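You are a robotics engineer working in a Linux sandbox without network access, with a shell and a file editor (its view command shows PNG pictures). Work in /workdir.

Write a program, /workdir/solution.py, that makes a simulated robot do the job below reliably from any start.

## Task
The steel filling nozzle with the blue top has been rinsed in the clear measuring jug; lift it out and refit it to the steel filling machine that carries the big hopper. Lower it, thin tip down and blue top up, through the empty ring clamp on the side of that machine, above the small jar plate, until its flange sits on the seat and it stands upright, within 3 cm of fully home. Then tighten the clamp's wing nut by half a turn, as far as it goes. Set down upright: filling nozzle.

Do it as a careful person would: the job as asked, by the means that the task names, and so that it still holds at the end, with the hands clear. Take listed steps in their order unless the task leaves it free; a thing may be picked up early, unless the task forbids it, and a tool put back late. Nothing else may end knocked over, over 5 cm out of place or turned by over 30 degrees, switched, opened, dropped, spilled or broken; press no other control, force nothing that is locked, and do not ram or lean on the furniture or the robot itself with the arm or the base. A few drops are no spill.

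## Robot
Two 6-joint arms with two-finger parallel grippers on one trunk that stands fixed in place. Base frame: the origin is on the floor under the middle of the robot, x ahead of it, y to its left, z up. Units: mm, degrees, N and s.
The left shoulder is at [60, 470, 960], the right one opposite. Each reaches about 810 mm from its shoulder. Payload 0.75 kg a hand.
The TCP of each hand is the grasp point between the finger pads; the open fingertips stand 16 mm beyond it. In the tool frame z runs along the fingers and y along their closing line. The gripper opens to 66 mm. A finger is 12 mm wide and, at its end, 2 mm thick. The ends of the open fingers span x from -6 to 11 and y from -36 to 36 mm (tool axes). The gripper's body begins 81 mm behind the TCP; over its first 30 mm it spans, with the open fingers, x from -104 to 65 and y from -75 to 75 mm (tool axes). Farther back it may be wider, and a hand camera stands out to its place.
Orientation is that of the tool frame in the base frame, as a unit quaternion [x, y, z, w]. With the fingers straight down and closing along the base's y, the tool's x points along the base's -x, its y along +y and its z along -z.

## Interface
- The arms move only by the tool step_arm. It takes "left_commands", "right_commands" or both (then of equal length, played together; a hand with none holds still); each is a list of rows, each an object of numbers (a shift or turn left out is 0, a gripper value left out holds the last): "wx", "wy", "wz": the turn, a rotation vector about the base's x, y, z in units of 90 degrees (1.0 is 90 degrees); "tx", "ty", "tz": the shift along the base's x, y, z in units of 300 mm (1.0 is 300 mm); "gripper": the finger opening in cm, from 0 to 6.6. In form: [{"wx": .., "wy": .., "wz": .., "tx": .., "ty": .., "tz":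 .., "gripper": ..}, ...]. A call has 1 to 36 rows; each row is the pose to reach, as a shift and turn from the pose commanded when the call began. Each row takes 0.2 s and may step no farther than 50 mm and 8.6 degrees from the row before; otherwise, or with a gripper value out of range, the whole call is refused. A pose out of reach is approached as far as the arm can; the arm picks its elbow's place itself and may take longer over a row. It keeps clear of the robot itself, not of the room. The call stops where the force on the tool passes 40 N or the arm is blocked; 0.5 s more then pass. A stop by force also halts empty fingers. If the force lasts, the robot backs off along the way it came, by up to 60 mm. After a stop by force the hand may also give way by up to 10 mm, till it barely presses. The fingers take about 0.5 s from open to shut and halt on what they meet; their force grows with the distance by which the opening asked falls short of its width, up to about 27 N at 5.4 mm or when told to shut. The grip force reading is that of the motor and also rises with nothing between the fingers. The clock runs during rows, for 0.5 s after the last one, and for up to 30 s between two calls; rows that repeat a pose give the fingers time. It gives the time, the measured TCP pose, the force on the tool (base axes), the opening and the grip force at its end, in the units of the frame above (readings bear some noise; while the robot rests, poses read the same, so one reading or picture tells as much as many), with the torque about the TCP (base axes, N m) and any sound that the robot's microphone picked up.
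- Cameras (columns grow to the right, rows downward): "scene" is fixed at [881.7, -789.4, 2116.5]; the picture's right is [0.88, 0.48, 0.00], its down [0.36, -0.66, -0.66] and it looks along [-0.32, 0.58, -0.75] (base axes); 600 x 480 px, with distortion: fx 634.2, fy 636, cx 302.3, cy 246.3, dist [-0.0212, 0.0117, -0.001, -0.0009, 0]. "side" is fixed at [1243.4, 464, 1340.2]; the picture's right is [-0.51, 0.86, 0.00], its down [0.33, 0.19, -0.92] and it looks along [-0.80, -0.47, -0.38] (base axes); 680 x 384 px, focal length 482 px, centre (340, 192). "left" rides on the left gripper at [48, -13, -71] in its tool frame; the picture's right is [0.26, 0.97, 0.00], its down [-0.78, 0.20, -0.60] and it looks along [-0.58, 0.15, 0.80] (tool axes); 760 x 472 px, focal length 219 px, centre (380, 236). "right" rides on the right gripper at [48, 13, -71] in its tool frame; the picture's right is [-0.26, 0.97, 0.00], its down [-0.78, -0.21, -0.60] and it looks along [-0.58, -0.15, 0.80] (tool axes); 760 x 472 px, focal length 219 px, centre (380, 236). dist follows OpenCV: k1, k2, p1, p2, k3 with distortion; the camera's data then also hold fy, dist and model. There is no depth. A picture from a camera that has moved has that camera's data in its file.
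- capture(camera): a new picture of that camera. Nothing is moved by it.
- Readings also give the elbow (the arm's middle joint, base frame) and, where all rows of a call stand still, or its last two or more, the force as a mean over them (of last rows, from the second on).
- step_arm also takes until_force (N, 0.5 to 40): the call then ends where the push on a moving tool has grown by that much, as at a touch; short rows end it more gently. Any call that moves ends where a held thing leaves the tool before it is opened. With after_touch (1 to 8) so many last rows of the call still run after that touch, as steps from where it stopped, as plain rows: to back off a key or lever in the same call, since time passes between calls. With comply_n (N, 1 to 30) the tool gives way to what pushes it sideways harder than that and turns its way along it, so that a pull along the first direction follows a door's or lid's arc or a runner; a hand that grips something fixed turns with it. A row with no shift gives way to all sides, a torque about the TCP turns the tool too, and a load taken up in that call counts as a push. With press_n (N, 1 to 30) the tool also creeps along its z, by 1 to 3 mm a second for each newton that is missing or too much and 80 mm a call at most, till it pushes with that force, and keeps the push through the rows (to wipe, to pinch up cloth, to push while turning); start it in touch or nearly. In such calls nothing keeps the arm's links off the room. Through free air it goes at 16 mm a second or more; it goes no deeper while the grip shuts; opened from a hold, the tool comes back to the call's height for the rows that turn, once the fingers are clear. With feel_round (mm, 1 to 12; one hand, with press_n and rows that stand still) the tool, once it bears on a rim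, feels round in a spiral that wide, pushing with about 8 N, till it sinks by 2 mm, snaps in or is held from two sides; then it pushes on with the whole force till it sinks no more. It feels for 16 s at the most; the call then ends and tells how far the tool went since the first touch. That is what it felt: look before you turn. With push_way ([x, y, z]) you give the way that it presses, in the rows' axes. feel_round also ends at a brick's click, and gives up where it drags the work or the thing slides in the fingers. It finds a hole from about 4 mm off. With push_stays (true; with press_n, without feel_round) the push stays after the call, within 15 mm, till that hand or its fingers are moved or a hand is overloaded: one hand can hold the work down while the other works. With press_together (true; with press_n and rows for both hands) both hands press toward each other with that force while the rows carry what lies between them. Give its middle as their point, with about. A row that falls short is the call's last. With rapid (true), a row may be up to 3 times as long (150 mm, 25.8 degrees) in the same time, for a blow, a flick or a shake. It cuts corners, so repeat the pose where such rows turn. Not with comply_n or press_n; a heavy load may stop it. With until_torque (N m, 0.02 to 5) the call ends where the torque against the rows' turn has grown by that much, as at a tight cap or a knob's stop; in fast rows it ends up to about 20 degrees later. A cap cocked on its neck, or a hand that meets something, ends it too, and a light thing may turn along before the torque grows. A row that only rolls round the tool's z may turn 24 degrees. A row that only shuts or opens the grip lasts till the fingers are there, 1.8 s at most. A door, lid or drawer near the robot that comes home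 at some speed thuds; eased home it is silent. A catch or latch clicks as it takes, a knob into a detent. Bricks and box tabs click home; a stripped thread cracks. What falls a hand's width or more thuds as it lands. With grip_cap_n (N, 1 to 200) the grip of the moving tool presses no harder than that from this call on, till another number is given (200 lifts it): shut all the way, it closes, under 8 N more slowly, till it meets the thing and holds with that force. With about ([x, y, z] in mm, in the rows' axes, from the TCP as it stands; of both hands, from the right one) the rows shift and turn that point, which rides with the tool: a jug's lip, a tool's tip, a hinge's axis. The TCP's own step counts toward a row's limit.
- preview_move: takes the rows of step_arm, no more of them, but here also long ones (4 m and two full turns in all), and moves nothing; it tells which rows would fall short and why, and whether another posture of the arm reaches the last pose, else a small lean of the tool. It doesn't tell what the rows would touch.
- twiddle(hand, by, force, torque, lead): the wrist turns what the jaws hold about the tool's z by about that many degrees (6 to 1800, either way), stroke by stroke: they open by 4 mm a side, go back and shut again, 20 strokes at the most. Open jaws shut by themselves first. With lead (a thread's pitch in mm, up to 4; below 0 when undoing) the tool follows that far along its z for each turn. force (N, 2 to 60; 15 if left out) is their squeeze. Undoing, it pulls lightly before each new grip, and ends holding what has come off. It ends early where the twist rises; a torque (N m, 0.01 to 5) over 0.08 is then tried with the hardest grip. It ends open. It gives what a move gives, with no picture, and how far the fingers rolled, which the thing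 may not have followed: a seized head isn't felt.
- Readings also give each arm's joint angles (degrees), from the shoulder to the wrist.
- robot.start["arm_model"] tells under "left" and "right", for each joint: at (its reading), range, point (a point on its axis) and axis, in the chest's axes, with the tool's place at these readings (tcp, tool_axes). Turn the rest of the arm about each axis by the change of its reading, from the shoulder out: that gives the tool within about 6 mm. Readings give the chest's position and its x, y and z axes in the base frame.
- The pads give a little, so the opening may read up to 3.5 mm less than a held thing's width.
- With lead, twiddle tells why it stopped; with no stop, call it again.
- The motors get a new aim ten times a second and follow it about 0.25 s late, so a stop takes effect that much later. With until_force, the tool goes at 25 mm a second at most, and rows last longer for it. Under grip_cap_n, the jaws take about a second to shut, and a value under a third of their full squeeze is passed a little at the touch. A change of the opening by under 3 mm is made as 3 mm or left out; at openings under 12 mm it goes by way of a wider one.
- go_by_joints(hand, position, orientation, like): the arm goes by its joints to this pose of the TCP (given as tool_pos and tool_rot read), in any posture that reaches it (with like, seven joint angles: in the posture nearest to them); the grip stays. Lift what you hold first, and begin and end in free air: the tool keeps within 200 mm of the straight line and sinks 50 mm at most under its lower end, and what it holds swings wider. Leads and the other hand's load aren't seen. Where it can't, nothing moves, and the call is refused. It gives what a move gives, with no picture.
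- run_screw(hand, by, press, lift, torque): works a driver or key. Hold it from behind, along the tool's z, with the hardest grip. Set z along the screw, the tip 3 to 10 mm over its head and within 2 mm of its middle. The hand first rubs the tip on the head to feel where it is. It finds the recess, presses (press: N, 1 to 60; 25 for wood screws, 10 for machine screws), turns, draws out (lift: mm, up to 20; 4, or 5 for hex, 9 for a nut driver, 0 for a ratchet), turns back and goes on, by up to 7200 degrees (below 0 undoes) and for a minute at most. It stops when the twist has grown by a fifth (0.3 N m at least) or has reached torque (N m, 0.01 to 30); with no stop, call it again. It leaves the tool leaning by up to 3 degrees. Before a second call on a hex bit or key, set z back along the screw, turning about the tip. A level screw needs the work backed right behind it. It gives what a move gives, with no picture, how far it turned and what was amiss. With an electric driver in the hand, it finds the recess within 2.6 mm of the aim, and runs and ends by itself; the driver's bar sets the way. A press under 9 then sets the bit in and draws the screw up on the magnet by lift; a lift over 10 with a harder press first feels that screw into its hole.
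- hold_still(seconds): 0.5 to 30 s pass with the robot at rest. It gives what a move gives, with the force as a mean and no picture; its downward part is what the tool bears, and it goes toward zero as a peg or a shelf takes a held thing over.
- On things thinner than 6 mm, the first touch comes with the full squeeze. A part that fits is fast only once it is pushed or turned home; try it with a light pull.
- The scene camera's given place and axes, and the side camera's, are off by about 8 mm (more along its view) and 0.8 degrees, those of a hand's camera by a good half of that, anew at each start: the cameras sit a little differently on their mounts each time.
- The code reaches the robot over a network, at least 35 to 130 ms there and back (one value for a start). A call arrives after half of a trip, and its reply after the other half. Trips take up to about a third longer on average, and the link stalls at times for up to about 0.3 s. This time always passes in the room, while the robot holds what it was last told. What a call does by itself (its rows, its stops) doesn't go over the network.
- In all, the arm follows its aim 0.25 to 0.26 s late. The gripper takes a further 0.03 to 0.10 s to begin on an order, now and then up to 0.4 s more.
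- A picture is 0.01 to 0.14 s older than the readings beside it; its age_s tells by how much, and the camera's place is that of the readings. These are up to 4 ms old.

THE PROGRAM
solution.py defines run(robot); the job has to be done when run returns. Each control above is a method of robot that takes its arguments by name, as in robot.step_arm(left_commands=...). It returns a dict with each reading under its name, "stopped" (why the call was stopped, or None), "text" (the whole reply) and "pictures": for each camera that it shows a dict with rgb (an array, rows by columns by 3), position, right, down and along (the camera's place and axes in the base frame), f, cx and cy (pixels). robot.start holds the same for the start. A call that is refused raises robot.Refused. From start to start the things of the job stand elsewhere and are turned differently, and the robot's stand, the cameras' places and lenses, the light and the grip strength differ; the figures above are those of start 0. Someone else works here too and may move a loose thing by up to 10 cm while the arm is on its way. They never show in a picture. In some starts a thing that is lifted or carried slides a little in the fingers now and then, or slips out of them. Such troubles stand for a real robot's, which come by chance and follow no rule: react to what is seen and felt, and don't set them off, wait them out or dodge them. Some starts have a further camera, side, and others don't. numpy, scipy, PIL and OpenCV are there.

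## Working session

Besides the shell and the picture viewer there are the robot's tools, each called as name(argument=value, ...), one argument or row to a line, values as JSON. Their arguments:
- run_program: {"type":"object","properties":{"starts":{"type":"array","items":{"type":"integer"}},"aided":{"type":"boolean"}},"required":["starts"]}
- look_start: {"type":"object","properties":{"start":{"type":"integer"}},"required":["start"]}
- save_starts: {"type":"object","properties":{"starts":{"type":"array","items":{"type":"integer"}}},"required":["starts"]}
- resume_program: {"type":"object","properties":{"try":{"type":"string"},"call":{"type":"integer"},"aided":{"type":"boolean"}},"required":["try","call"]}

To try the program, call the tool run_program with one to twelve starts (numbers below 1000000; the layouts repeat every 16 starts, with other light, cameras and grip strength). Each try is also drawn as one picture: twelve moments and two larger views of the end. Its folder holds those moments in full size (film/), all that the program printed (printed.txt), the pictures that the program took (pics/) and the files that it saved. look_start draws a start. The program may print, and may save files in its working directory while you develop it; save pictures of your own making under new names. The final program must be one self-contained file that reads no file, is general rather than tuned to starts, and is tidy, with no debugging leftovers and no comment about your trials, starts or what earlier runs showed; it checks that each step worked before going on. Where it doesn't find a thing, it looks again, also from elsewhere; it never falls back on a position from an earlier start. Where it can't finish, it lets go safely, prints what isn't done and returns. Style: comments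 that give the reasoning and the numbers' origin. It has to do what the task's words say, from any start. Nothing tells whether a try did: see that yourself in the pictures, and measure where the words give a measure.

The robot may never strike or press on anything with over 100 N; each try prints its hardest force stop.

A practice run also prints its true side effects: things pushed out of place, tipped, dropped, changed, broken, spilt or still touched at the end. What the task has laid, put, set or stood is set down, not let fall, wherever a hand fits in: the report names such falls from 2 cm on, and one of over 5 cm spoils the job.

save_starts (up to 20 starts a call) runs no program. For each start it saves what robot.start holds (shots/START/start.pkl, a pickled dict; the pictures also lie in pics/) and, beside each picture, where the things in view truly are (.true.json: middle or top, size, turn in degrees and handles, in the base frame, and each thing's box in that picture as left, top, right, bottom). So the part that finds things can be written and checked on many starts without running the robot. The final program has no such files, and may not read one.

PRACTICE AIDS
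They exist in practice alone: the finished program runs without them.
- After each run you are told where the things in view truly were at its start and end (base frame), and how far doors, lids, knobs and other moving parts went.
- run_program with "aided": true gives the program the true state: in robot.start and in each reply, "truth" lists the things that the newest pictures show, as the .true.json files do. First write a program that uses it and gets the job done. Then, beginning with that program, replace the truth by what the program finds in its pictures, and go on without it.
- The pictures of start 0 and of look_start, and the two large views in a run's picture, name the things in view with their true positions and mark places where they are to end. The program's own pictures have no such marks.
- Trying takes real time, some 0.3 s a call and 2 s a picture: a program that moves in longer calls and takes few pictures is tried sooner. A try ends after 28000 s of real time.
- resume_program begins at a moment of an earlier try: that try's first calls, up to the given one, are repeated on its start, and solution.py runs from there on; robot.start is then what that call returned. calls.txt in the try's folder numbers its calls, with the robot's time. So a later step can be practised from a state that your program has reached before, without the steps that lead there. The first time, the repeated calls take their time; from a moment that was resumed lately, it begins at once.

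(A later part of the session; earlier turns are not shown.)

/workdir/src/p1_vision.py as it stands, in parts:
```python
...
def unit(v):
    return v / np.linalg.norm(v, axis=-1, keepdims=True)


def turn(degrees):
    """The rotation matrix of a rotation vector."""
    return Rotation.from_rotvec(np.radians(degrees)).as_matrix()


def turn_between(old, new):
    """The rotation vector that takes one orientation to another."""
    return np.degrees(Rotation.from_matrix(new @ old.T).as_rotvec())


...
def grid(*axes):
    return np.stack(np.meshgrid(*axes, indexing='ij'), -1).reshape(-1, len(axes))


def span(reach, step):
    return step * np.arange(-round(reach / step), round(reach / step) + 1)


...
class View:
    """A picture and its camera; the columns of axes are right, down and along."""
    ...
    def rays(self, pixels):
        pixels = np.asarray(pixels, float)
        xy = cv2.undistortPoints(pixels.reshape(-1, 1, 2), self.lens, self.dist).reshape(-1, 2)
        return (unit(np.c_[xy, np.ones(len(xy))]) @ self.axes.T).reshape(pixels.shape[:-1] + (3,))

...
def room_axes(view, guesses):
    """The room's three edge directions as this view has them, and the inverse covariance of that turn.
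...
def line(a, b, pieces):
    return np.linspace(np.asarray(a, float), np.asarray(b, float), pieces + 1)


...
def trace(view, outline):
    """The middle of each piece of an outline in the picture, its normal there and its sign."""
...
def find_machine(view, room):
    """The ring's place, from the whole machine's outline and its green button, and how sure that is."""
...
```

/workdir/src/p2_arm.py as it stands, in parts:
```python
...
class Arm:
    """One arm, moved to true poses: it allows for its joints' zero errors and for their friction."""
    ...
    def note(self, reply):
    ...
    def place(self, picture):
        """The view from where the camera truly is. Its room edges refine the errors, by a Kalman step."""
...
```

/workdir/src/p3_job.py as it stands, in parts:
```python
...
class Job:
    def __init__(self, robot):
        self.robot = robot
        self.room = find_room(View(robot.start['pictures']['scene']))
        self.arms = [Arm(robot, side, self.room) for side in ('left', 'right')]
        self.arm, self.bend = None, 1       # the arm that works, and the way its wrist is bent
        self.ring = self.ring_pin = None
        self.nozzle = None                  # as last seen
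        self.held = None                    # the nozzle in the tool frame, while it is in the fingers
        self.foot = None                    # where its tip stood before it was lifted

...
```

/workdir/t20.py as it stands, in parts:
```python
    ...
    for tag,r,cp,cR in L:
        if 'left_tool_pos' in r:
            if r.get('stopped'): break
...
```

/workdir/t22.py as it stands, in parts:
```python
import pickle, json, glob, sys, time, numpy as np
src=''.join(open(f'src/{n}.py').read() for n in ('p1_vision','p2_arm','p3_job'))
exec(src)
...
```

View /workdir/v/a.png

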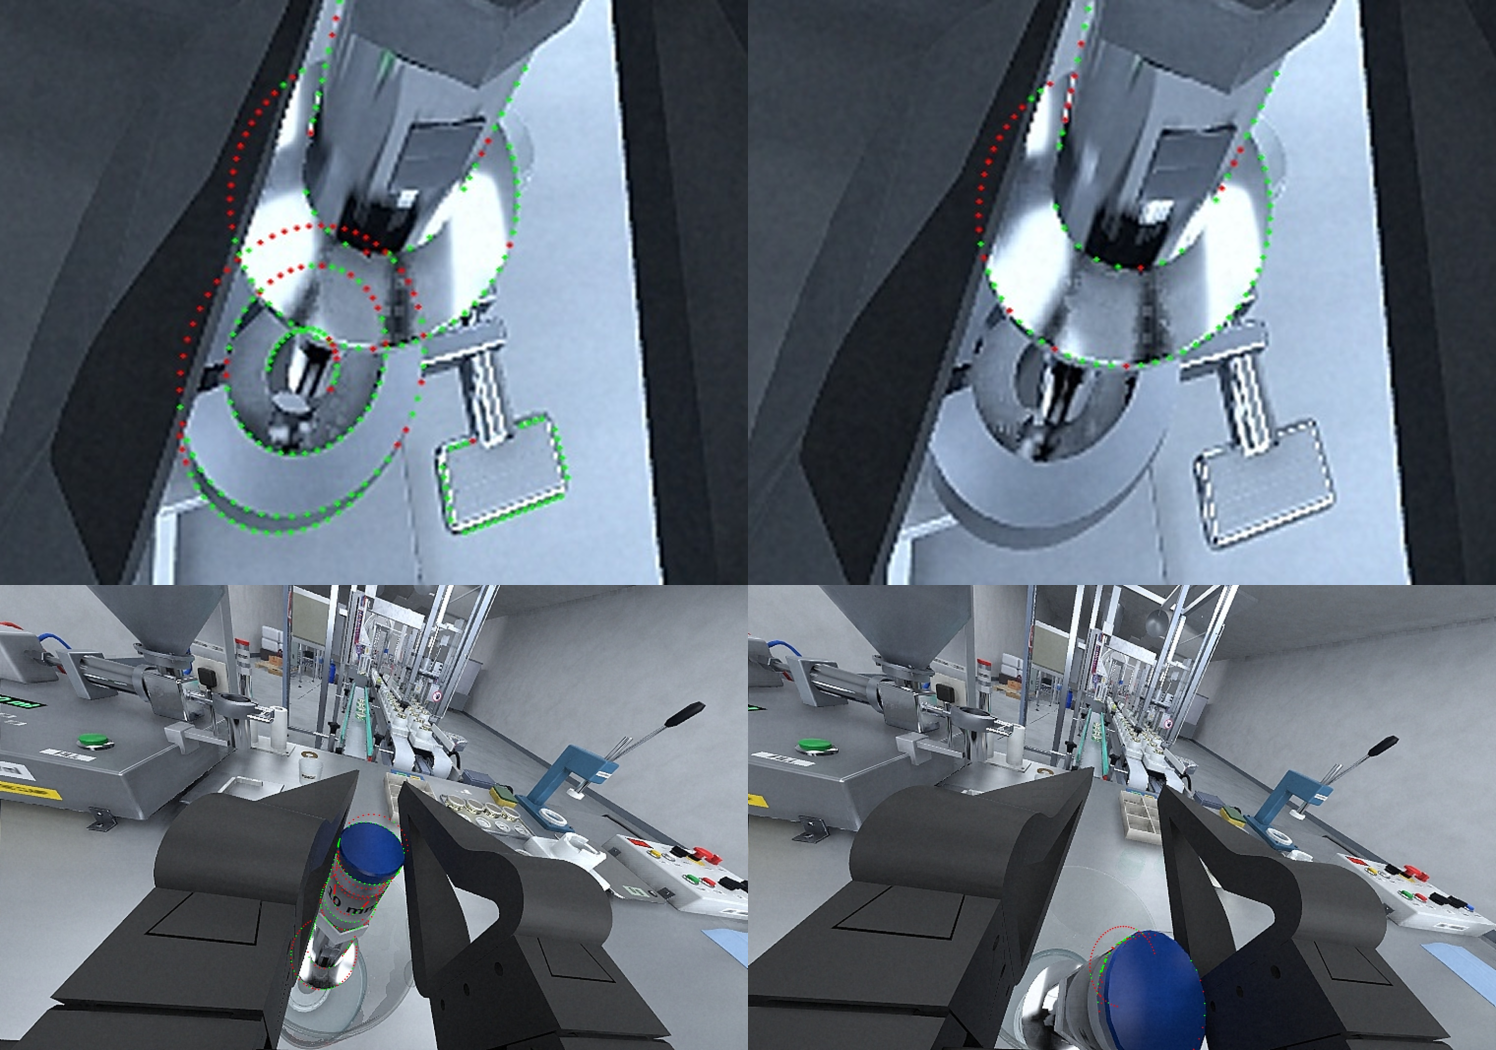

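```bash
cd /workdir; cat > lib.py <<'E'
"""offline replay helpers (dev only)"""
import pickle, glob, sys, time, numpy as np, cv2
exec(''.join(open(f'/workdir/src/{n}.py').read() for n in ('p1_vision','p2_arm','p3_job')))
np.set_printoptions(precision=1, suppress=True, linewidth=200)
class Fake: pass
def load(run):
    d=pickle.load(open(glob.glob(f'/workdir/runs/{run}/log.pkl')[0],'rb')); return d
def replay(run, side=None):
    """yields (call, arm, picture, truth) for each hand capture, with the arm's readings noted; caller does arm.place"""
    d=load(run); r=Fake(); r.start=d['start']
    side=side or [kw['camera'] for n,kw,_ in d['log'] if n=='capture' and kw['camera'] in('left','right')][-1]
    a=Arm(r,side,np.eye(3))
    for i,(n,kw,rep) in enumerate(d['log']):
        if n=='capture':
            if kw['camera']==side: yield i+1,a,rep['pictures'][side],{u['name']:u for u in rep.get('truth') or []}
        elif side+'_tool_pos' in rep: a.note(rep)
def views(run):
    """(call, view as placed in the run, tool pose, truth)"""
    d=load(run)
    for v in d['views']:
        n,kw,rep=d['log'][v['call']-1]; w=View(rep['pictures'][kw['camera']]); w.pos,w.axes=v['pos'],v['axes']
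        yield v['call'],w,v['tool'],{u['name']:u for u in rep.get('truth') or []}
def draw(view, outlines, k=2, box=None):
    im=cv2.resize(view.rgb[...,::-1].astype(np.uint8),None,fx=k,fy=k,interpolation=cv2.INTER_CUBIC)
    for o,col in zip(outlines,[(0,255,0),(0,0,255),(255,0,255),(0,255,255)]):
        for p in trace(view,o)[0]:
            if np.abs(p).max()<2000: cv2.circle(im,tuple(np.round(((p+.5)*k-.5)*16).astype(int).tolist()),14,col,-1,cv2.LINE_AA,4)
    return im if box is None else im[box[1]*k:box[3]*k,box[0]*k:box[2]*k]
E
cat > t23.py <<'E'
from lib import *
import lib
ve=lib.view_error
def spy(view,room,doubt):
    e,c=ve(view,room,doubt); e9,c9=ve(view,room,9); print('     doubt %.1f'%doubt,'err',np.round(e,2).tolist(),'sd',np.round(np.sqrt(c.diagonal()),2).tolist(),'wide',np.round(e9,2).tolist()); return e,c
lib.view_error=spy
for c,a,pic,t in replay(sys.argv[1]):
    e=a.errors.copy(); a.place(pic); print(c,a.read_angles,'errors',a.errors)
E
python3 t23.py 014_start2; ls runs
```

```text
     doubt 9.0 err [-1.09, -0.78, -2.53] sd [0.13, 0.13, 0.1] wide [-1.09, -0.78, -2.53]
     doubt 6.3 err [0.72, 0.58, 3.83] sd [0.09, 0.09, 0.11] wide [0.72, 0.58, 3.83]
3 [ 18.7   3.5  98.2  67.4 -27.  115.1] errors [ 1.2  1.5  1.5  1.2 -5.3 -0.8 -0.7  0.9  0.1]
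     doubt 2.0 err [-1.19, 1.61, 0.19] sd [0.08, 0.09, 0.12] wide [-1.19, 1.61, 0.19]
5 [ 80.6 -13.3 112.6  86.9 -74.8 103.2] errors [-1.   0.3  0.3  2.  -3.  -2.2 -0.9  0.3  0.1]
     doubt 2.0 err [-0.04, 0.35, 2.2] sd [0.08, 0.1, 0.12] wide [-0.04, 0.34, 2.24]
7 [ 77.7   6.1 130.2  76.6 -76.3 139.9] errors [-1.   0.3  0.3  2.  -3.  -2.2 -0.9  0.3  0.1]
     doubt 2.0 err [-0.04, 0.28, 2.22] sd [0.08, 0.09, 0.12] wide [-0.04, 0.28, 2.22]
9 [ 67.2   8.5 125.6  69.5 -68.8 139.8] errors [-1.   0.3  0.3  2.  -3.  -2.2 -0.9  0.3  0.1]
     doubt 2.0 err [0.08, 0.14, 2.0] sd [0.08, 0.1, 0.1] wide [0.08, 0.14, 2.0]
12 [ 67.2   6.3 124.1  71.2 -67.4 136.1] errors [-1.   0.3  0.3  2.  -3.  -2.2 -0.9  0.3  0.1]
     doubt 2.0 err [0.0, -0.06, 2.17] sd [0.08, 0.1, 0.11] wide [0.0, -0.06, 2.17]
14 [ 67.2   4.2 123.5  72.1 -66.6 132.8] errors [-1.   0.3  0.3  2.  -3.  -2.2 -0.9  0.3  0.1]
     doubt 2.0 err [0.1, 0.01, 1.81] sd [0.08, 0.1, 0.1] wide [0.1, 0.01, 1.81]
16 [ 67.2   1.6 121.7  73.7 -65.7 128.7] errors [-1.   0.3  0.3  2.  -3.  -2.2 -0.9  0.3  0.1]
     doubt 2.0 err [-0.01, 0.08, 1.73] sd [0.08, 0.12, 0.11] wide [-0.01, 0.08, 1.73]
19 [ 67.2   3.7 124.1  66.4 -70.3 138.1] errors [-2.   0.1  0.1  2.6 -3.1 -2.6 -1.1  0.4  0.2]
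002_start0
003_start0
004_start0
005_start0
006_start0
007_start0
008_start0
009_start0
010_start0
011_start0
012_start0
013_start0
014_start1
014_start11
014_start14
014_start2
014_start3
014_start4
```

```bash
cd /workdir; cat > t24.py <<'E'
from lib import *
ims=[]
for c,v,tool,t in views('014_start2'):
    if c not in (3,5,7): continue
    axes,info=room_axes(v,turn(grid(*[span(4,1.)]*3)))
    ends=cv2.createLineSegmentDetector().detect(v.grey.astype(np.uint8))[0].reshape(-1,2,2); L=np.linalg.norm(ends[:,0]-ends[:,1],axis=1); ends=ends[L>14]
    r=v.rays(ends); n=unit(np.cross(r[:,0],r[:,1])); im=v.rgb[...,::-1].astype(np.uint8).copy()
    m=np.degrees(np.abs(n@axes))
    for e,mm in zip(ends,m):
        col=[(0,0,255),(0,255,0),(255,0,0)][mm.argmin()] if mm.min()<0.7 else (0,255,255)
        cv2.line(im,tuple(e[0].round().astype(int).tolist()),tuple(e[1].round().astype(int).tolist()),col,1,cv2.LINE_AA)
    ims.append(im)
    ring,sure=find_machine(v,np.eye(3)); print(c,turn_between(axes,np.eye(3)),'machine',ring,sure, v.pos)
    for yaw in (-4,-3,-2,-1,0,1,2,3,4):
        g=turn([0,0,yaw*1.]); nz=np.hypot(0.5/L[L>14],0.004)
        print('%d:%.0f'%(yaw,np.exp(-0.5*(np.abs(n@g).min(1)/nz)**2)@np.minimum(L[L>14],80)),end=' ')
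    print()
cv2.imwrite('v/a.png',np.hstack(ims[1:]))
E
python3 t24.py
```

```text
3 [-0.2 -0.   0.1] machine [ 704.5  357.6 1002.7] 0.5306011879997093 [ 531.6  377.5 1225.9]
-4:3371 -3:3482 -2:3844 -1:4539 0:5218 1:4345 2:3684 3:3238 4:2979 
5 [-0.2  0.1  0.3] machine [ 779.6 -922.4  997.8] 0.4536164880788594 [ 234.5  201.9 1262.8]
-4:3318 -3:3977 -2:4565 -1:4705 0:4866 1:4210 2:3667 3:3496 4:3365 
7 [-0.   0.3  2.2] machine [ 910.9 -118.1 1010.5] 0.5069438402067723 [ 250.4  191.  1083.6]
-4:4797 -3:5553 -2:5427 -1:5446 0:5382 1:4754 2:4420 3:4163 4:3940 
```

View /workdir/v/a.png

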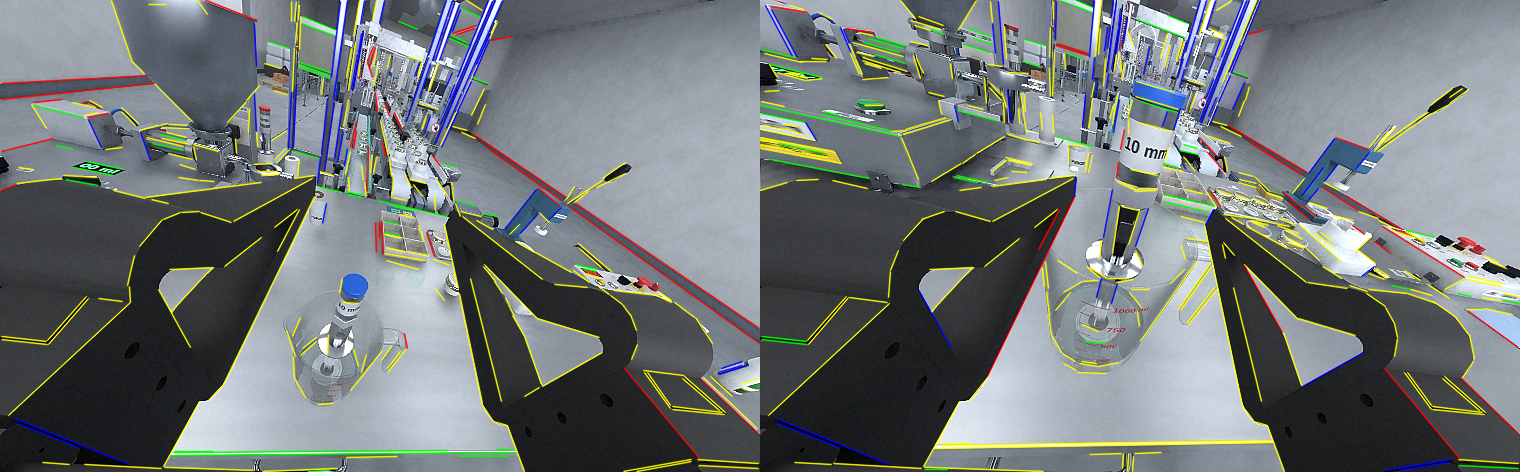

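```bash
cd /workdir && ls && wc -l src/*.py && cat src/p1_vision.py
```

```text
S.pkl
V.pkl
build.sh
e1.py
e2.py
e3.py
e4.py
exp_base.py
fing.npy
fing.pkl
kin.py
lib.py
mont.py
pics
runs
shots
solution.py
src
start0
summ.py
t1.py
t10.py
t11.py
t12.py
t13.py
t14.py
t15.py
t16.py
t17.py
t18.py
t19.py
t2.py
t20.py
t21.py
t22.py
t23.py
t24.py
t3.py
t4.py
t5.py
t6.py
t7.py
t8.py
t9.py
v
vis.py
zoom.py
   69 src/dev.py
  434 src/p1_vision.py
  249 src/p2_arm.py
  290 src/p3_job.py
   51 src/x1.py
   64 src/x2.py
 1157 total
"""Lifts the filling nozzle out of the jug, seats it in the machine's ring clamp and tightens the wing nut.

The hand works level, with its camera on top: that camera then sees the nozzle, and the ring under it, between
the fingers. Things are measured by fitting their outlines to the edges in a picture. The room's upright and
level edges tell how the camera is truly turned, and from that the arm learns its joints' zero errors.
Units are mm and degrees, in the base frame.
"""
import cv2
import numpy as np
from scipy.spatial.transform import Rotation

UP = np.array([0.0, 0.0, 1.0])

# The sizes of the things are measured from close pictures of them.
NOZZLE_LENGTH = 232.0
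CAP_RADIUS, CAP_HEIGHT = 14.3, 7.7
# Places on the machine count from the ring's middle, at the height of the wing nut's axis; x is along that axis.
WING = np.array([-34.0, -48.0, 0.0])    # middle of the wing, a plate of 32 by 16 mm
HOPPER = np.array([100.0, 155.0, 0.0])  # the hopper's axis
BUTTON = np.array([-75.0, 160.0, -70.0])
RING_TOP, SEAT = 10.0, -4.0
BENCH = -175.0
CAP_IN_JUG = 61.0                       # the cap's top while the nozzle stands in the jug
CAP_AT_HOME = 124.0                     # and with the flange on the seat
CAP_ON_RING = 134.0                     # and with the flange on the ring's top


class Unfinished(Exception):
    """A step can't be done; the message says what is amiss."""


# ---------------------------------------------------------------- geometry

def unit(v):
    return v / np.linalg.norm(v, axis=-1, keepdims=True)


def turn(degrees):
    """The rotation matrix of a rotation vector."""
    return Rotation.from_rotvec(np.radians(degrees)).as_matrix()


def turn_between(old, new):
    """The rotation vector that takes one orientation to another."""
    return np.degrees(Rotation.from_matrix(new @ old.T).as_rotvec())


def angle_between(a, b):
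    return np.degrees(np.arccos(np.clip(np.sum(unit(a) * unit(b), -1), -1, 1)))


def swing(a, b):
    """The least rotation that takes direction a to direction b."""
    return turn(unit(np.cross(a, b) + 1e-12) * angle_between(a, b))


def bearing(v):
    return np.degrees(np.arctan2(v[1], v[0]))


def hand_pose(heading, pitch=0.0, roll=0.0):
    """Tool axes with the fingers along the heading, pitch below level; at roll 0 the camera is on top."""
    level = np.array([[0, 0, 1.0], [0, -1, 0], [1, 0, 0]])
    return Rotation.from_euler('ZYX', [heading, pitch, roll], degrees=True).as_matrix() @ level


def grid(*axes):
    return np.stack(np.meshgrid(*axes, indexing='ij'), -1).reshape(-1, len(axes))


def span(reach, step):
    return step * np.arange(-round(reach / step), round(reach / step) + 1)


def directions(middle, reach, step):
    """Directions spread evenly, step degrees apart, up to reach degrees from the middle one."""
    i = np.arange(max(1, int(2 * np.pi * (1 - np.cos(np.radians(reach))) / np.radians(step) ** 2)))
    z = 1 - i * np.radians(step) ** 2 / (2 * np.pi)
    around, r = i * np.pi * (3 - np.sqrt(5)), np.sqrt(1 - z * z)    # the golden angle
    return np.c_[r * np.cos(around), r * np.sin(around), z] @ swing(UP, middle).T


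# ---------------------------------------------------------------- pictures

class View:
    """A picture and its camera; the columns of axes are right, down and along."""

    def __init__(self, picture):
        self.pos = np.array(picture['position'], float)
        self.axes = Rotation.from_matrix(np.array([picture[k] for k in ('right', 'down', 'along')]).T).as_matrix()
        self.lens = np.array([[picture['f'], 0, picture['cx'] - 0.5],
                              [0, picture.get('fy', picture['f']), picture['cy'] - 0.5], [0, 0, 1]])
        self.dist = np.array(picture.get('dist', np.zeros(5)), float)
        self.rgb = np.asarray(picture['rgb'], np.float32)
        self.grey = cv2.cvtColor(self.rgb, cv2.COLOR_RGB2GRAY)

    def project(self, points):
        c = (points - self.pos) @ self.axes
        depth = np.maximum(c[..., 2], 1e-3)
        x, y = c[..., 0] / depth, c[..., 1] / depth
        if self.dist.any():
            k1, k2, p1, p2, k3 = self.dist
            r2 = np.minimum(x * x + y * y, 1.0)     # the lens model holds only within the picture
            g = 1 + r2 * (k1 + r2 * (k2 + r2 * k3))
            x, y = x * g + 2 * p1 * x * y + p2 * (r2 + 2 * x * x), y * g + 2 * p2 * x * y + p1 * (r2 + 2 * y * y)
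        return np.stack([x, y], -1) * self.lens.diagonal()[:2] + self.lens[:2, 2]

    def rays(self, pixels):
        pixels = np.asarray(pixels, float)
        xy = cv2.undistortPoints(pixels.reshape(-1, 1, 2), self.lens, self.dist).reshape(-1, 2)
        return (unit(np.c_[xy, np.ones(len(xy))]) @ self.axes.T).reshape(pixels.shape[:-1] + (3,))

    def share_of(self, channel):
        """How far a colour outshines the other two, as a share of it: the same in dim and bright light."""
        others = np.delete(self.rgb, channel, 2).max(2)
        return (self.rgb[..., channel] - others) / (self.rgb[..., channel] + 20)


def room_axes(view, guesses):
    """The room's three edge directions as this view has them, and the inverse covariance of that turn.

    Each straight edge spans a plane with the camera, and that plane holds one of the three directions.
    """
    found = cv2.createLineSegmentDetector().detect(view.grey.astype(np.uint8))[0]
    ends = np.zeros((0, 2, 2)) if found is None else found.reshape(-1, 2, 2)
    length = np.linalg.norm(ends[:, 0] - ends[:, 1], axis=1)
    ends, length = ends[length > 14], length[length > 14]
    if len(ends) < 30:
        return guesses[len(guesses) // 2], np.eye(3) * 1e-6
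    rays = view.rays(ends)
    normal = unit(np.cross(rays[:, 0], rays[:, 1]))
    noise = np.hypot(0.5 / length, 0.004)           # half a pixel over the edge's length, in radians
    votes = np.exp(-0.5 * (np.abs(normal @ guesses).min(2) / np.hypot(noise, 0.008)) ** 2) @ np.minimum(length, 80)
    axes = guesses[votes.argmax()]
    for i in range(12):
        which = np.abs(normal @ axes).argmin(1)
        miss = np.sum(normal * axes.T[which], 1)
        spread = np.hypot(noise, 0.008 * 0.6 ** i)
        weight = np.exp(-0.5 * (miss / (2 * spread)) ** 2) / spread ** 2
        slope = np.radians(np.cross(axes.T[which], normal))
        information = slope.T @ (slope * weight[:, None]) + np.eye(3) * 1e-2
        axes = turn(-np.linalg.solve(information, slope.T @ (weight * miss))) @ axes
    return axes, information


def find_room(view):
    """The room's axes, x being the one nearest to the robot's. The bench and the machine stand square in it."""
    heading = bearing(room_axes(view, turn(grid(span(2, 1.0), span(2, 1.0), span(45, 1.0))))[0][:, 0])
    return turn(UP * heading * (abs(heading) > 3))      # a smaller turn is within the camera's own error


def view_error(view, room, doubt):
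    """The turn, of up to doubt degrees, that sets a view right, and its covariance."""
    steps = span(doubt, 1.0)
    axes, information = room_axes(view, turn(grid(steps, steps, steps)) @ room)
    return turn_between(axes, room), np.linalg.inv(information)


# ---------------------------------------------------------------- outlines
# An outline is a list of (points, sign). With sign 1 the picture is brighter to the left of the line's way,
# with -1 to its right; steel mirrors its surroundings, so its edges have sign 0: either side may be brighter.
# The shapes take one pose or a whole array of poses.

def line(a, b, pieces):
    return np.linspace(np.asarray(a, float), np.asarray(b, float), pieces + 1)


class Round:
    """A turned part as seen from an eye. Angles count from the side that faces the eye, to the right."""

    def __init__(self, origin, axis, eye):
        origin, axis = np.broadcast_arrays(origin, axis)
        self.eye_height = np.sum((eye - origin) * axis, -1, keepdims=True)
        across = eye - origin - self.eye_height * axis
        self.eye_distance = np.linalg.norm(across, axis=-1, keepdims=True)
        front = across / self.eye_distance
        self.origin = origin[..., None, :]
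        self.frame = np.stack([front, np.cross(axis, front), axis], -2)

    def points(self, radius, height, angle):
        angle = np.radians(angle)
        local = np.broadcast_arrays(radius * np.cos(angle), radius * np.sin(angle), height)
        return self.origin + np.stack(local, -1) @ self.frame

    def arc(self, radius, height, first, last, pieces):
        return self.points(radius, height, line(first, last, pieces))

    def flanks(self, upper, lower, pieces, sign=0):
        """Both sides of the cone between two circles, each given as (radius, height)."""
        radius, height = line(upper, lower, pieces).T
        at_eye = upper[0] + (lower[0] - upper[0]) * (self.eye_height - upper[1]) / (lower[1] - upper[1])
        angle = np.degrees(np.arccos(np.clip(at_eye / self.eye_distance, -1, 1)))
        return [(self.points(radius, height, angle), sign), (self.points(radius, height, -angle)[..., ::-1, :], sign)]


def nozzle_outline(top, axis, eye):
    """top is the middle of the cap's top, and axis points from the tip to it."""
    body = Round(top, axis, eye)
    crest = np.where(body.eye_height > 0, line(-100, -260, 16), line(-75, 75, 16))
    cap = [(body.points(CAP_RADIUS - 0.6, -0.3, crest), 1), (body.arc(CAP_RADIUS, -CAP_HEIGHT, 65, -65, 16), 1),
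           *body.flanks((CAP_RADIUS, -2), (CAP_RADIUS, -7), 6, 1)]
    label = [(body.arc(14, -17.3, -65, 65, 16), -1), (body.arc(14, -42.6, -55, 55, 12), 1),
             *body.flanks((14, -11), (14, -42), 8)]
    flange = [(body.arc(25, -124.8, -125, 125, 50), 0), (body.arc(13.7, -120.8, -60, 60, 8), 0)]
    return cap + label + flange + body.flanks((13.7, -75), (13.7, -115), 10)


def ring_outline(ring, eye):
    clamp = Round(ring, UP, eye)
    return [(clamp.arc(20, RING_TOP, 0, 360, 44), 0), (clamp.arc(30.6, 9.1, 0, 360, 56), 0),
            (clamp.arc(30.6, -11.3, -55, 55, 20), 0), (clamp.arc(9.1, SEAT, 70, 290, 20), 0)]


def wing_outline(ring, room, angle=0.0):
    """The wing's rim, turned by angle from lying flat."""
    sides = [line([-8, -14, 0], [-8, 14, 0], 14), line([-6, -16, 0], [6, -16, 0], 6), line([-6, 16, 0], [6, 16, 0], 6),
             line([8, -14, 0], [8, -6, 0], 4), line([8, 6, 0], [8, 14, 0], 4)]
    spin = np.swapaxes(turn(np.multiply.outer(angle, [1, 0, 0])), -1, -2)
    return [(ring[..., None, :] + (WING + side @ spin) @ room.T, 0) for side in sides]


def machine_outline(ring, room, eye):
    hopper, clamp = Round(ring + room @ HOPPER, UP, eye), Round(ring, UP, eye)
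    turned = [(hopper.arc(104, 246, -90, 90, 14), 0), *hopper.flanks((99.5, 236), (99.5, 139), 7),
              *hopper.flanks((99.5, 134), (29, 34), 7), (hopper.arc(16, 279, 0, 360, 6), 0),
              (clamp.arc(20, RING_TOP, 0, 360, 12), 0), (clamp.arc(30.6, 9.1, 0, 360, 12), 0)]
    housing = [line([-130, 92, -84], [180, 92, -84], 10), line([-130, 92, -84], [-130, 440, -84], 10)]
    jar_plate = [line([-58, 58, -171], [-58, -58, -171], 4), line([-58, -58, -171], [58, -58, -171], 4),
                 line([58, -58, -171], [58, 58, -171], 4)]
    jar_guide = [line([34, -24, -157], [34, 22, -157], 5), line([-24, 34, -157], [22, 34, -157], 5)]
    return turned + [(ring[..., None, :] + edge @ room.T, 0) for edge in housing + jar_plate + jar_guide]


def finger_outline(opening):
    """The fingers' inner edges and ends, in the tool frame."""
    edges = [line([-21.0, 5.2, -39.6], [-2.3, 0.2, 13.8], 30), line([-0.3, 0, 15.4], [6.4, 0, 15.4], 8),
             line([8.1, 2.8, 14.1], [13.2, 12.3, -9.6], 20)]
    return [((edge + [0, opening / 2, 0]) * [1, side, 1], side) for side in (-1, 1) for edge in edges]


def trace(view, outline):
    """The middle of each piece of an outline in the picture, its normal there and its sign."""
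    counts = np.array([points.shape[-2] for points, _ in outline])
    points = np.concatenate([points for points, _ in outline], -2)
    first = np.delete(np.arange(counts.sum()), counts.cumsum() - 1)
    pixels = view.project(points)
    a, b = pixels[..., first, :], pixels[..., first + 1, :]
    return (a + b) / 2, unit(b - a + 1e-9)[..., ::-1] * [1, -1], np.repeat([sign for _, sign in outline], counts - 1)


class Edges:
    """Matches outlines with the edges of an image. A step of `faint` grey levels a pixel counts half."""

    def __init__(self, view, image, faint):
        self.view, self.image, self.faint = view, image.astype(np.float32), faint
        smooth = cv2.GaussianBlur(self.image, (0, 0), 0.7)
        gx, gy = (cv2.Sobel(smooth, cv2.CV_32F, i, 1 - i, scale=0.125) for i in (1, 0))
        power = gx * gx + gy * gy + faint ** 2
        # The edges' direction, and the same at double angle, which has no sign.
        self.field = np.dstack([gx / np.sqrt(power), gy / np.sqrt(power), (gx * gx - gy * gy) / power,
                                2 * gx * gy / power])

    def scores(self, shape, poses, blur):
        """How well the shape lies along edges, within about blur pixels, at each pose: 0 by chance, 1 at best."""
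        field = cv2.GaussianBlur(self.field, (0, 0), blur)
        result = []
        for part in np.array_split(poses, len(poses) // 1000 + 1):
            pixels, normal, sign = trace(self.view, shape(part))
            seen = cv2.remap(field, pixels.astype(np.float32), None, cv2.INTER_LINEAR)
            nx, ny = normal[..., 0], normal[..., 1]
            unsigned = seen[..., 2] * (nx * nx - ny * ny) + seen[..., 3] * 2 * nx * ny
            result.append(np.where(sign == 0, unsigned, sign * (seen[..., 0] * nx + seen[..., 1] * ny)).mean(1))
        return np.concatenate(result)

    def nearest(self, pixels, normal, sign, reach):
        """The way along each normal to the best edge within reach, and a weight of 0 to 1 for its strength."""
        steps = span(reach + 2, 0.5)
        across = pixels[:, None] + steps[:, None] * normal[:, None]
        along = normal[:, None, ::-1] * [-1, 1]
        profile = np.mean([cv2.remap(self.image, (across + k * along).astype(np.float32), None, cv2.INTER_CUBIC,
                                     borderMode=cv2.BORDER_REPLICATE) for k in (-1, 0, 1)], 0)
        slope = (profile[:, 4:] - profile[:, :-4]) / 2
        slope = np.where(sign[:, None] == 0, np.abs(slope), sign[:, None] * slope)
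        before, here, after, steps = slope[:, :-2], slope[:, 1:-1], slope[:, 2:], steps[3:-3]
        peaks = (here > np.maximum(before, 0)) & (here >= after)
        merit = peaks * here / (np.abs(here) + 2 * self.faint) * np.exp(-(steps / reach) ** 2)
        best = np.arange(len(pixels)), merit.argmax(1)
        a, b, c = before[best], here[best], after[best]
        inside = np.all((pixels > 3) & (pixels < np.array(self.image.shape[::-1]) - 4), 1)
        weight = inside * peaks[best] * b * b / (b * b + self.faint ** 2)
        return np.where(weight > 0, steps[best[1]] + 0.25 * (a - c) / np.minimum(a - 2 * b + c, -1e-6), 0), weight

    def fit(self, shape, pose, spread, reach, expected=None):
        """Draws the shape onto the edges, from a pose that is up to reach pixels off.

        spread is how far each number may lie from the expected one. Gives the pose, and the share of the
        outline that lies on edges in the end.
        """
        pose, spread = np.array(pose, float), np.array(spread, float)
        expected = pose.copy() if expected is None else expected
        nudge = spread * 1e-3
        for reach in np.linspace(reach, 2, 7):
            pixels, normal, sign = trace(self.view, shape(np.vstack([pose, pose + np.diag(nudge)])))
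            miss, weight = self.nearest(pixels[0], normal[0], sign, reach)
            slope = np.sum((pixels[1:] - pixels[0]) * normal[0], -1).T / nudge
            step, noise = np.zeros(len(pose)), reach / 3
            for _ in range(5):      # pieces that are hidden, or lie on another edge, lose their say
                say = weight / (1 + ((miss - slope @ step) / noise) ** 2) ** 2 / noise ** 2
                step = np.linalg.solve(slope.T @ (slope * say[:, None]) + np.diag(spread ** -2),
                                       slope.T @ (say * miss) + (expected - pose) / spread ** 2)
            pose += step
        return pose, float(np.mean(weight * np.exp(-(miss - slope @ step) ** 2)))

    def search(self, shape, poses, spread, blur, keep=4, bonus=0.0, expected=None):
        """Fits the shape from the best few of the poses, and gives the best fit."""
        order = np.argsort(-self.scores(shape, poses, blur) - bonus)[:keep]
        return max((self.fit(shape, poses[i], spread, 2 * blur + 1, expected) for i in order), key=lambda f: f[1])


# ---------------------------------------------------------------- finding things

class Nozzle:
    """A pose of the nozzle, and the share of its outline that was seen."""

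    def __init__(self, top, axis, seen):
        self.top, self.axis, self.seen = top, axis, seen

    def below_top(self, depth):
        return self.top - depth * self.axis

    @property
    def tip(self):
        return self.below_top(NOZZLE_LENGTH)

    @property
    def lean(self):
        return angle_between(self.axis, UP)

    def moved(self, shift, rotation):
        return Nozzle(shift + rotation @ self.top, rotation @ self.axis, self.seen)


def cap_places(view, rim, axes, scales):
    """Where the cap's top lies, for each axis, if the rim of a blue patch is the cap's outline.

    The patch's width gives the distance, and its lower edge the height: glare may hide the upper edge.
    """
    rays = view.rays(rim)
    ahead = unit(rays.mean(0) - (axes @ rays.mean(0))[:, None] * axes)
    aside = np.cross(axes, ahead)
    around = np.arctan2(aside @ rays.T, ahead @ rays.T)
    middle = (around.max(1, keepdims=True) + around.min(1, keepdims=True)) / 2
    half = np.ptp(around, axis=1, keepdims=True) / 2 + 0.4 / view.lens[0, 0]    # the rim runs inside the edge
    lowest = np.tan(np.arcsin(axes @ rays.T).min(1, keepdims=True))
    places = []
    for scale in scales:
        distance = scale * CAP_RADIUS / np.sin(half)
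        places.append(view.pos + distance * (np.cos(middle) * ahead + np.sin(middle) * aside)
                      + ((distance - CAP_RADIUS) * lowest + CAP_HEIGHT) * axes)
    return np.concatenate(places), np.tile(axes, (len(scales), 1))


def find_nozzles(view, likely, axis=UP, lean=4.0):
    """All that looks like the nozzle, best first, with its top where likely() allows and its axis within lean."""
    blue = view.rgb[..., 2] - view.rgb[..., :2].mean(2)
    edges = Edges(view, view.grey - 1.5 * np.maximum(blue - 20, 0), 6.0)    # the cap is darker than all else
    mask = cv2.GaussianBlur(view.share_of(2), (0, 0), 0.6) > 0.25           # the cap has 0.4 to 0.55

    def shape(pose):
        return nozzle_outline(pose[..., :3], unit(pose[..., 3:]), view.pos)

    found = []
    for patch in cv2.findContours(mask.astype(np.uint8), cv2.RETR_EXTERNAL, cv2.CHAIN_APPROX_NONE)[0]:
        hull = cv2.convexHull(patch)
        width = max(cv2.minAreaRect(hull)[1])
        if width < 5 or cv2.contourArea(patch) < max(8, 0.4 * cv2.contourArea(hull)):
            continue
        # The flange is 4.5 cap widths from the top: steps that move it by about 5 px, or less.
        axes = directions(axis, lean, np.clip(80 / width, 1.5 + lean / 60, 5))
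        tops, axes = cap_places(view, hull[:, 0], axes, 1 + span(1.5, 0.75) / width)
        poses = np.c_[tops, axes][likely(tops)]
        if len(poses):
            pose, seen = edges.search(shape, poses, [20, 20, 20, 0.1, 0.1, 0.1], np.clip(width / 25, 1, 2.5))
            if likely(pose[:3]):
                found.append(Nozzle(pose[:3], unit(pose[3:]), seen))
    return sorted(found, key=lambda nozzle: -nozzle.seen)


def near(point, reach):
    return lambda places: np.linalg.norm(places - point, axis=-1) < reach


def find_machine(view, room):
    """The ring's place, from the whole machine's outline and its green button, and how sure that is."""
    edges = Edges(view, view.grey, 3.0)
    green = (view.share_of(1) > 0.2).astype(np.uint8)

    def shape(ring):
        return machine_outline(ring, room, view.pos)

    def button(rings, slack):
        pixels = view.project(rings + room @ BUTTON).astype(np.float32)[:, None]
        return cv2.remap(cv2.dilate(green, np.ones((slack, slack))), pixels, None, cv2.INTER_NEAREST)[:, 0]

    # Wherever an arm could reach the ring, and this camera could see it.
    rings = grid(np.arange(340, 900, 18.0), np.arange(-900, 900, 18.0), np.arange(920, 1140, 24.0))
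    rings = rings[np.all(np.abs(view.project(rings) - view.lens[:2, 2]) < view.lens[:2, 2], 1)][:32000]
    if not len(rings):
        return None, 0.0
    rings = rings[np.argsort(-edges.scores(shape, rings, 4.0) - 0.04 * button(rings, 11))[:40]]
    rings = (rings[:, None] + grid(*[span(12, 6.0)] * 3)).reshape(-1, 3)
    ring, seen = edges.search(shape, rings, [30] * 3, 1.5, bonus=0.08 * button(rings, 5))
    return ring, seen + 0.15 * button(ring[None], 5)[0]


def find_ring(view, room, guess, doubt, height_doubt):
    """The ring's place in a close view, and the share of its outline that was seen."""
    def shape(ring):
        return ring_outline(ring, view.pos) + wing_outline(ring, room)

    edges = Edges(view, view.grey, 4.0)
    step = np.linalg.norm(guess - view.pos) / view.lens[0, 0] * 3       # three pixels
    rings = guess + grid(span(doubt, step), span(doubt, step), span(height_doubt, step))
    return edges.search(shape, rings, [doubt, doubt, height_doubt / 3], 1.5, keep=6, expected=guess)


def find_camera_shift(view, opening):
    """How far a hand's camera sits from its given place, from the fingers in a view given in the tool frame."""
    def shape(shift):
        return [(points - shift[..., None, :], sign) for points, sign in finger_outline(opening)]

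    # On a log scale the black fingers stand out from a dim ground as well as from a bright one.
    edges = Edges(view, 60 * np.log(np.minimum(view.grey, 140) + 10), 8.0)
    return edges.search(shape, grid(*[span(14, 2.0)] * 3), [10] * 3, 3.0)
```

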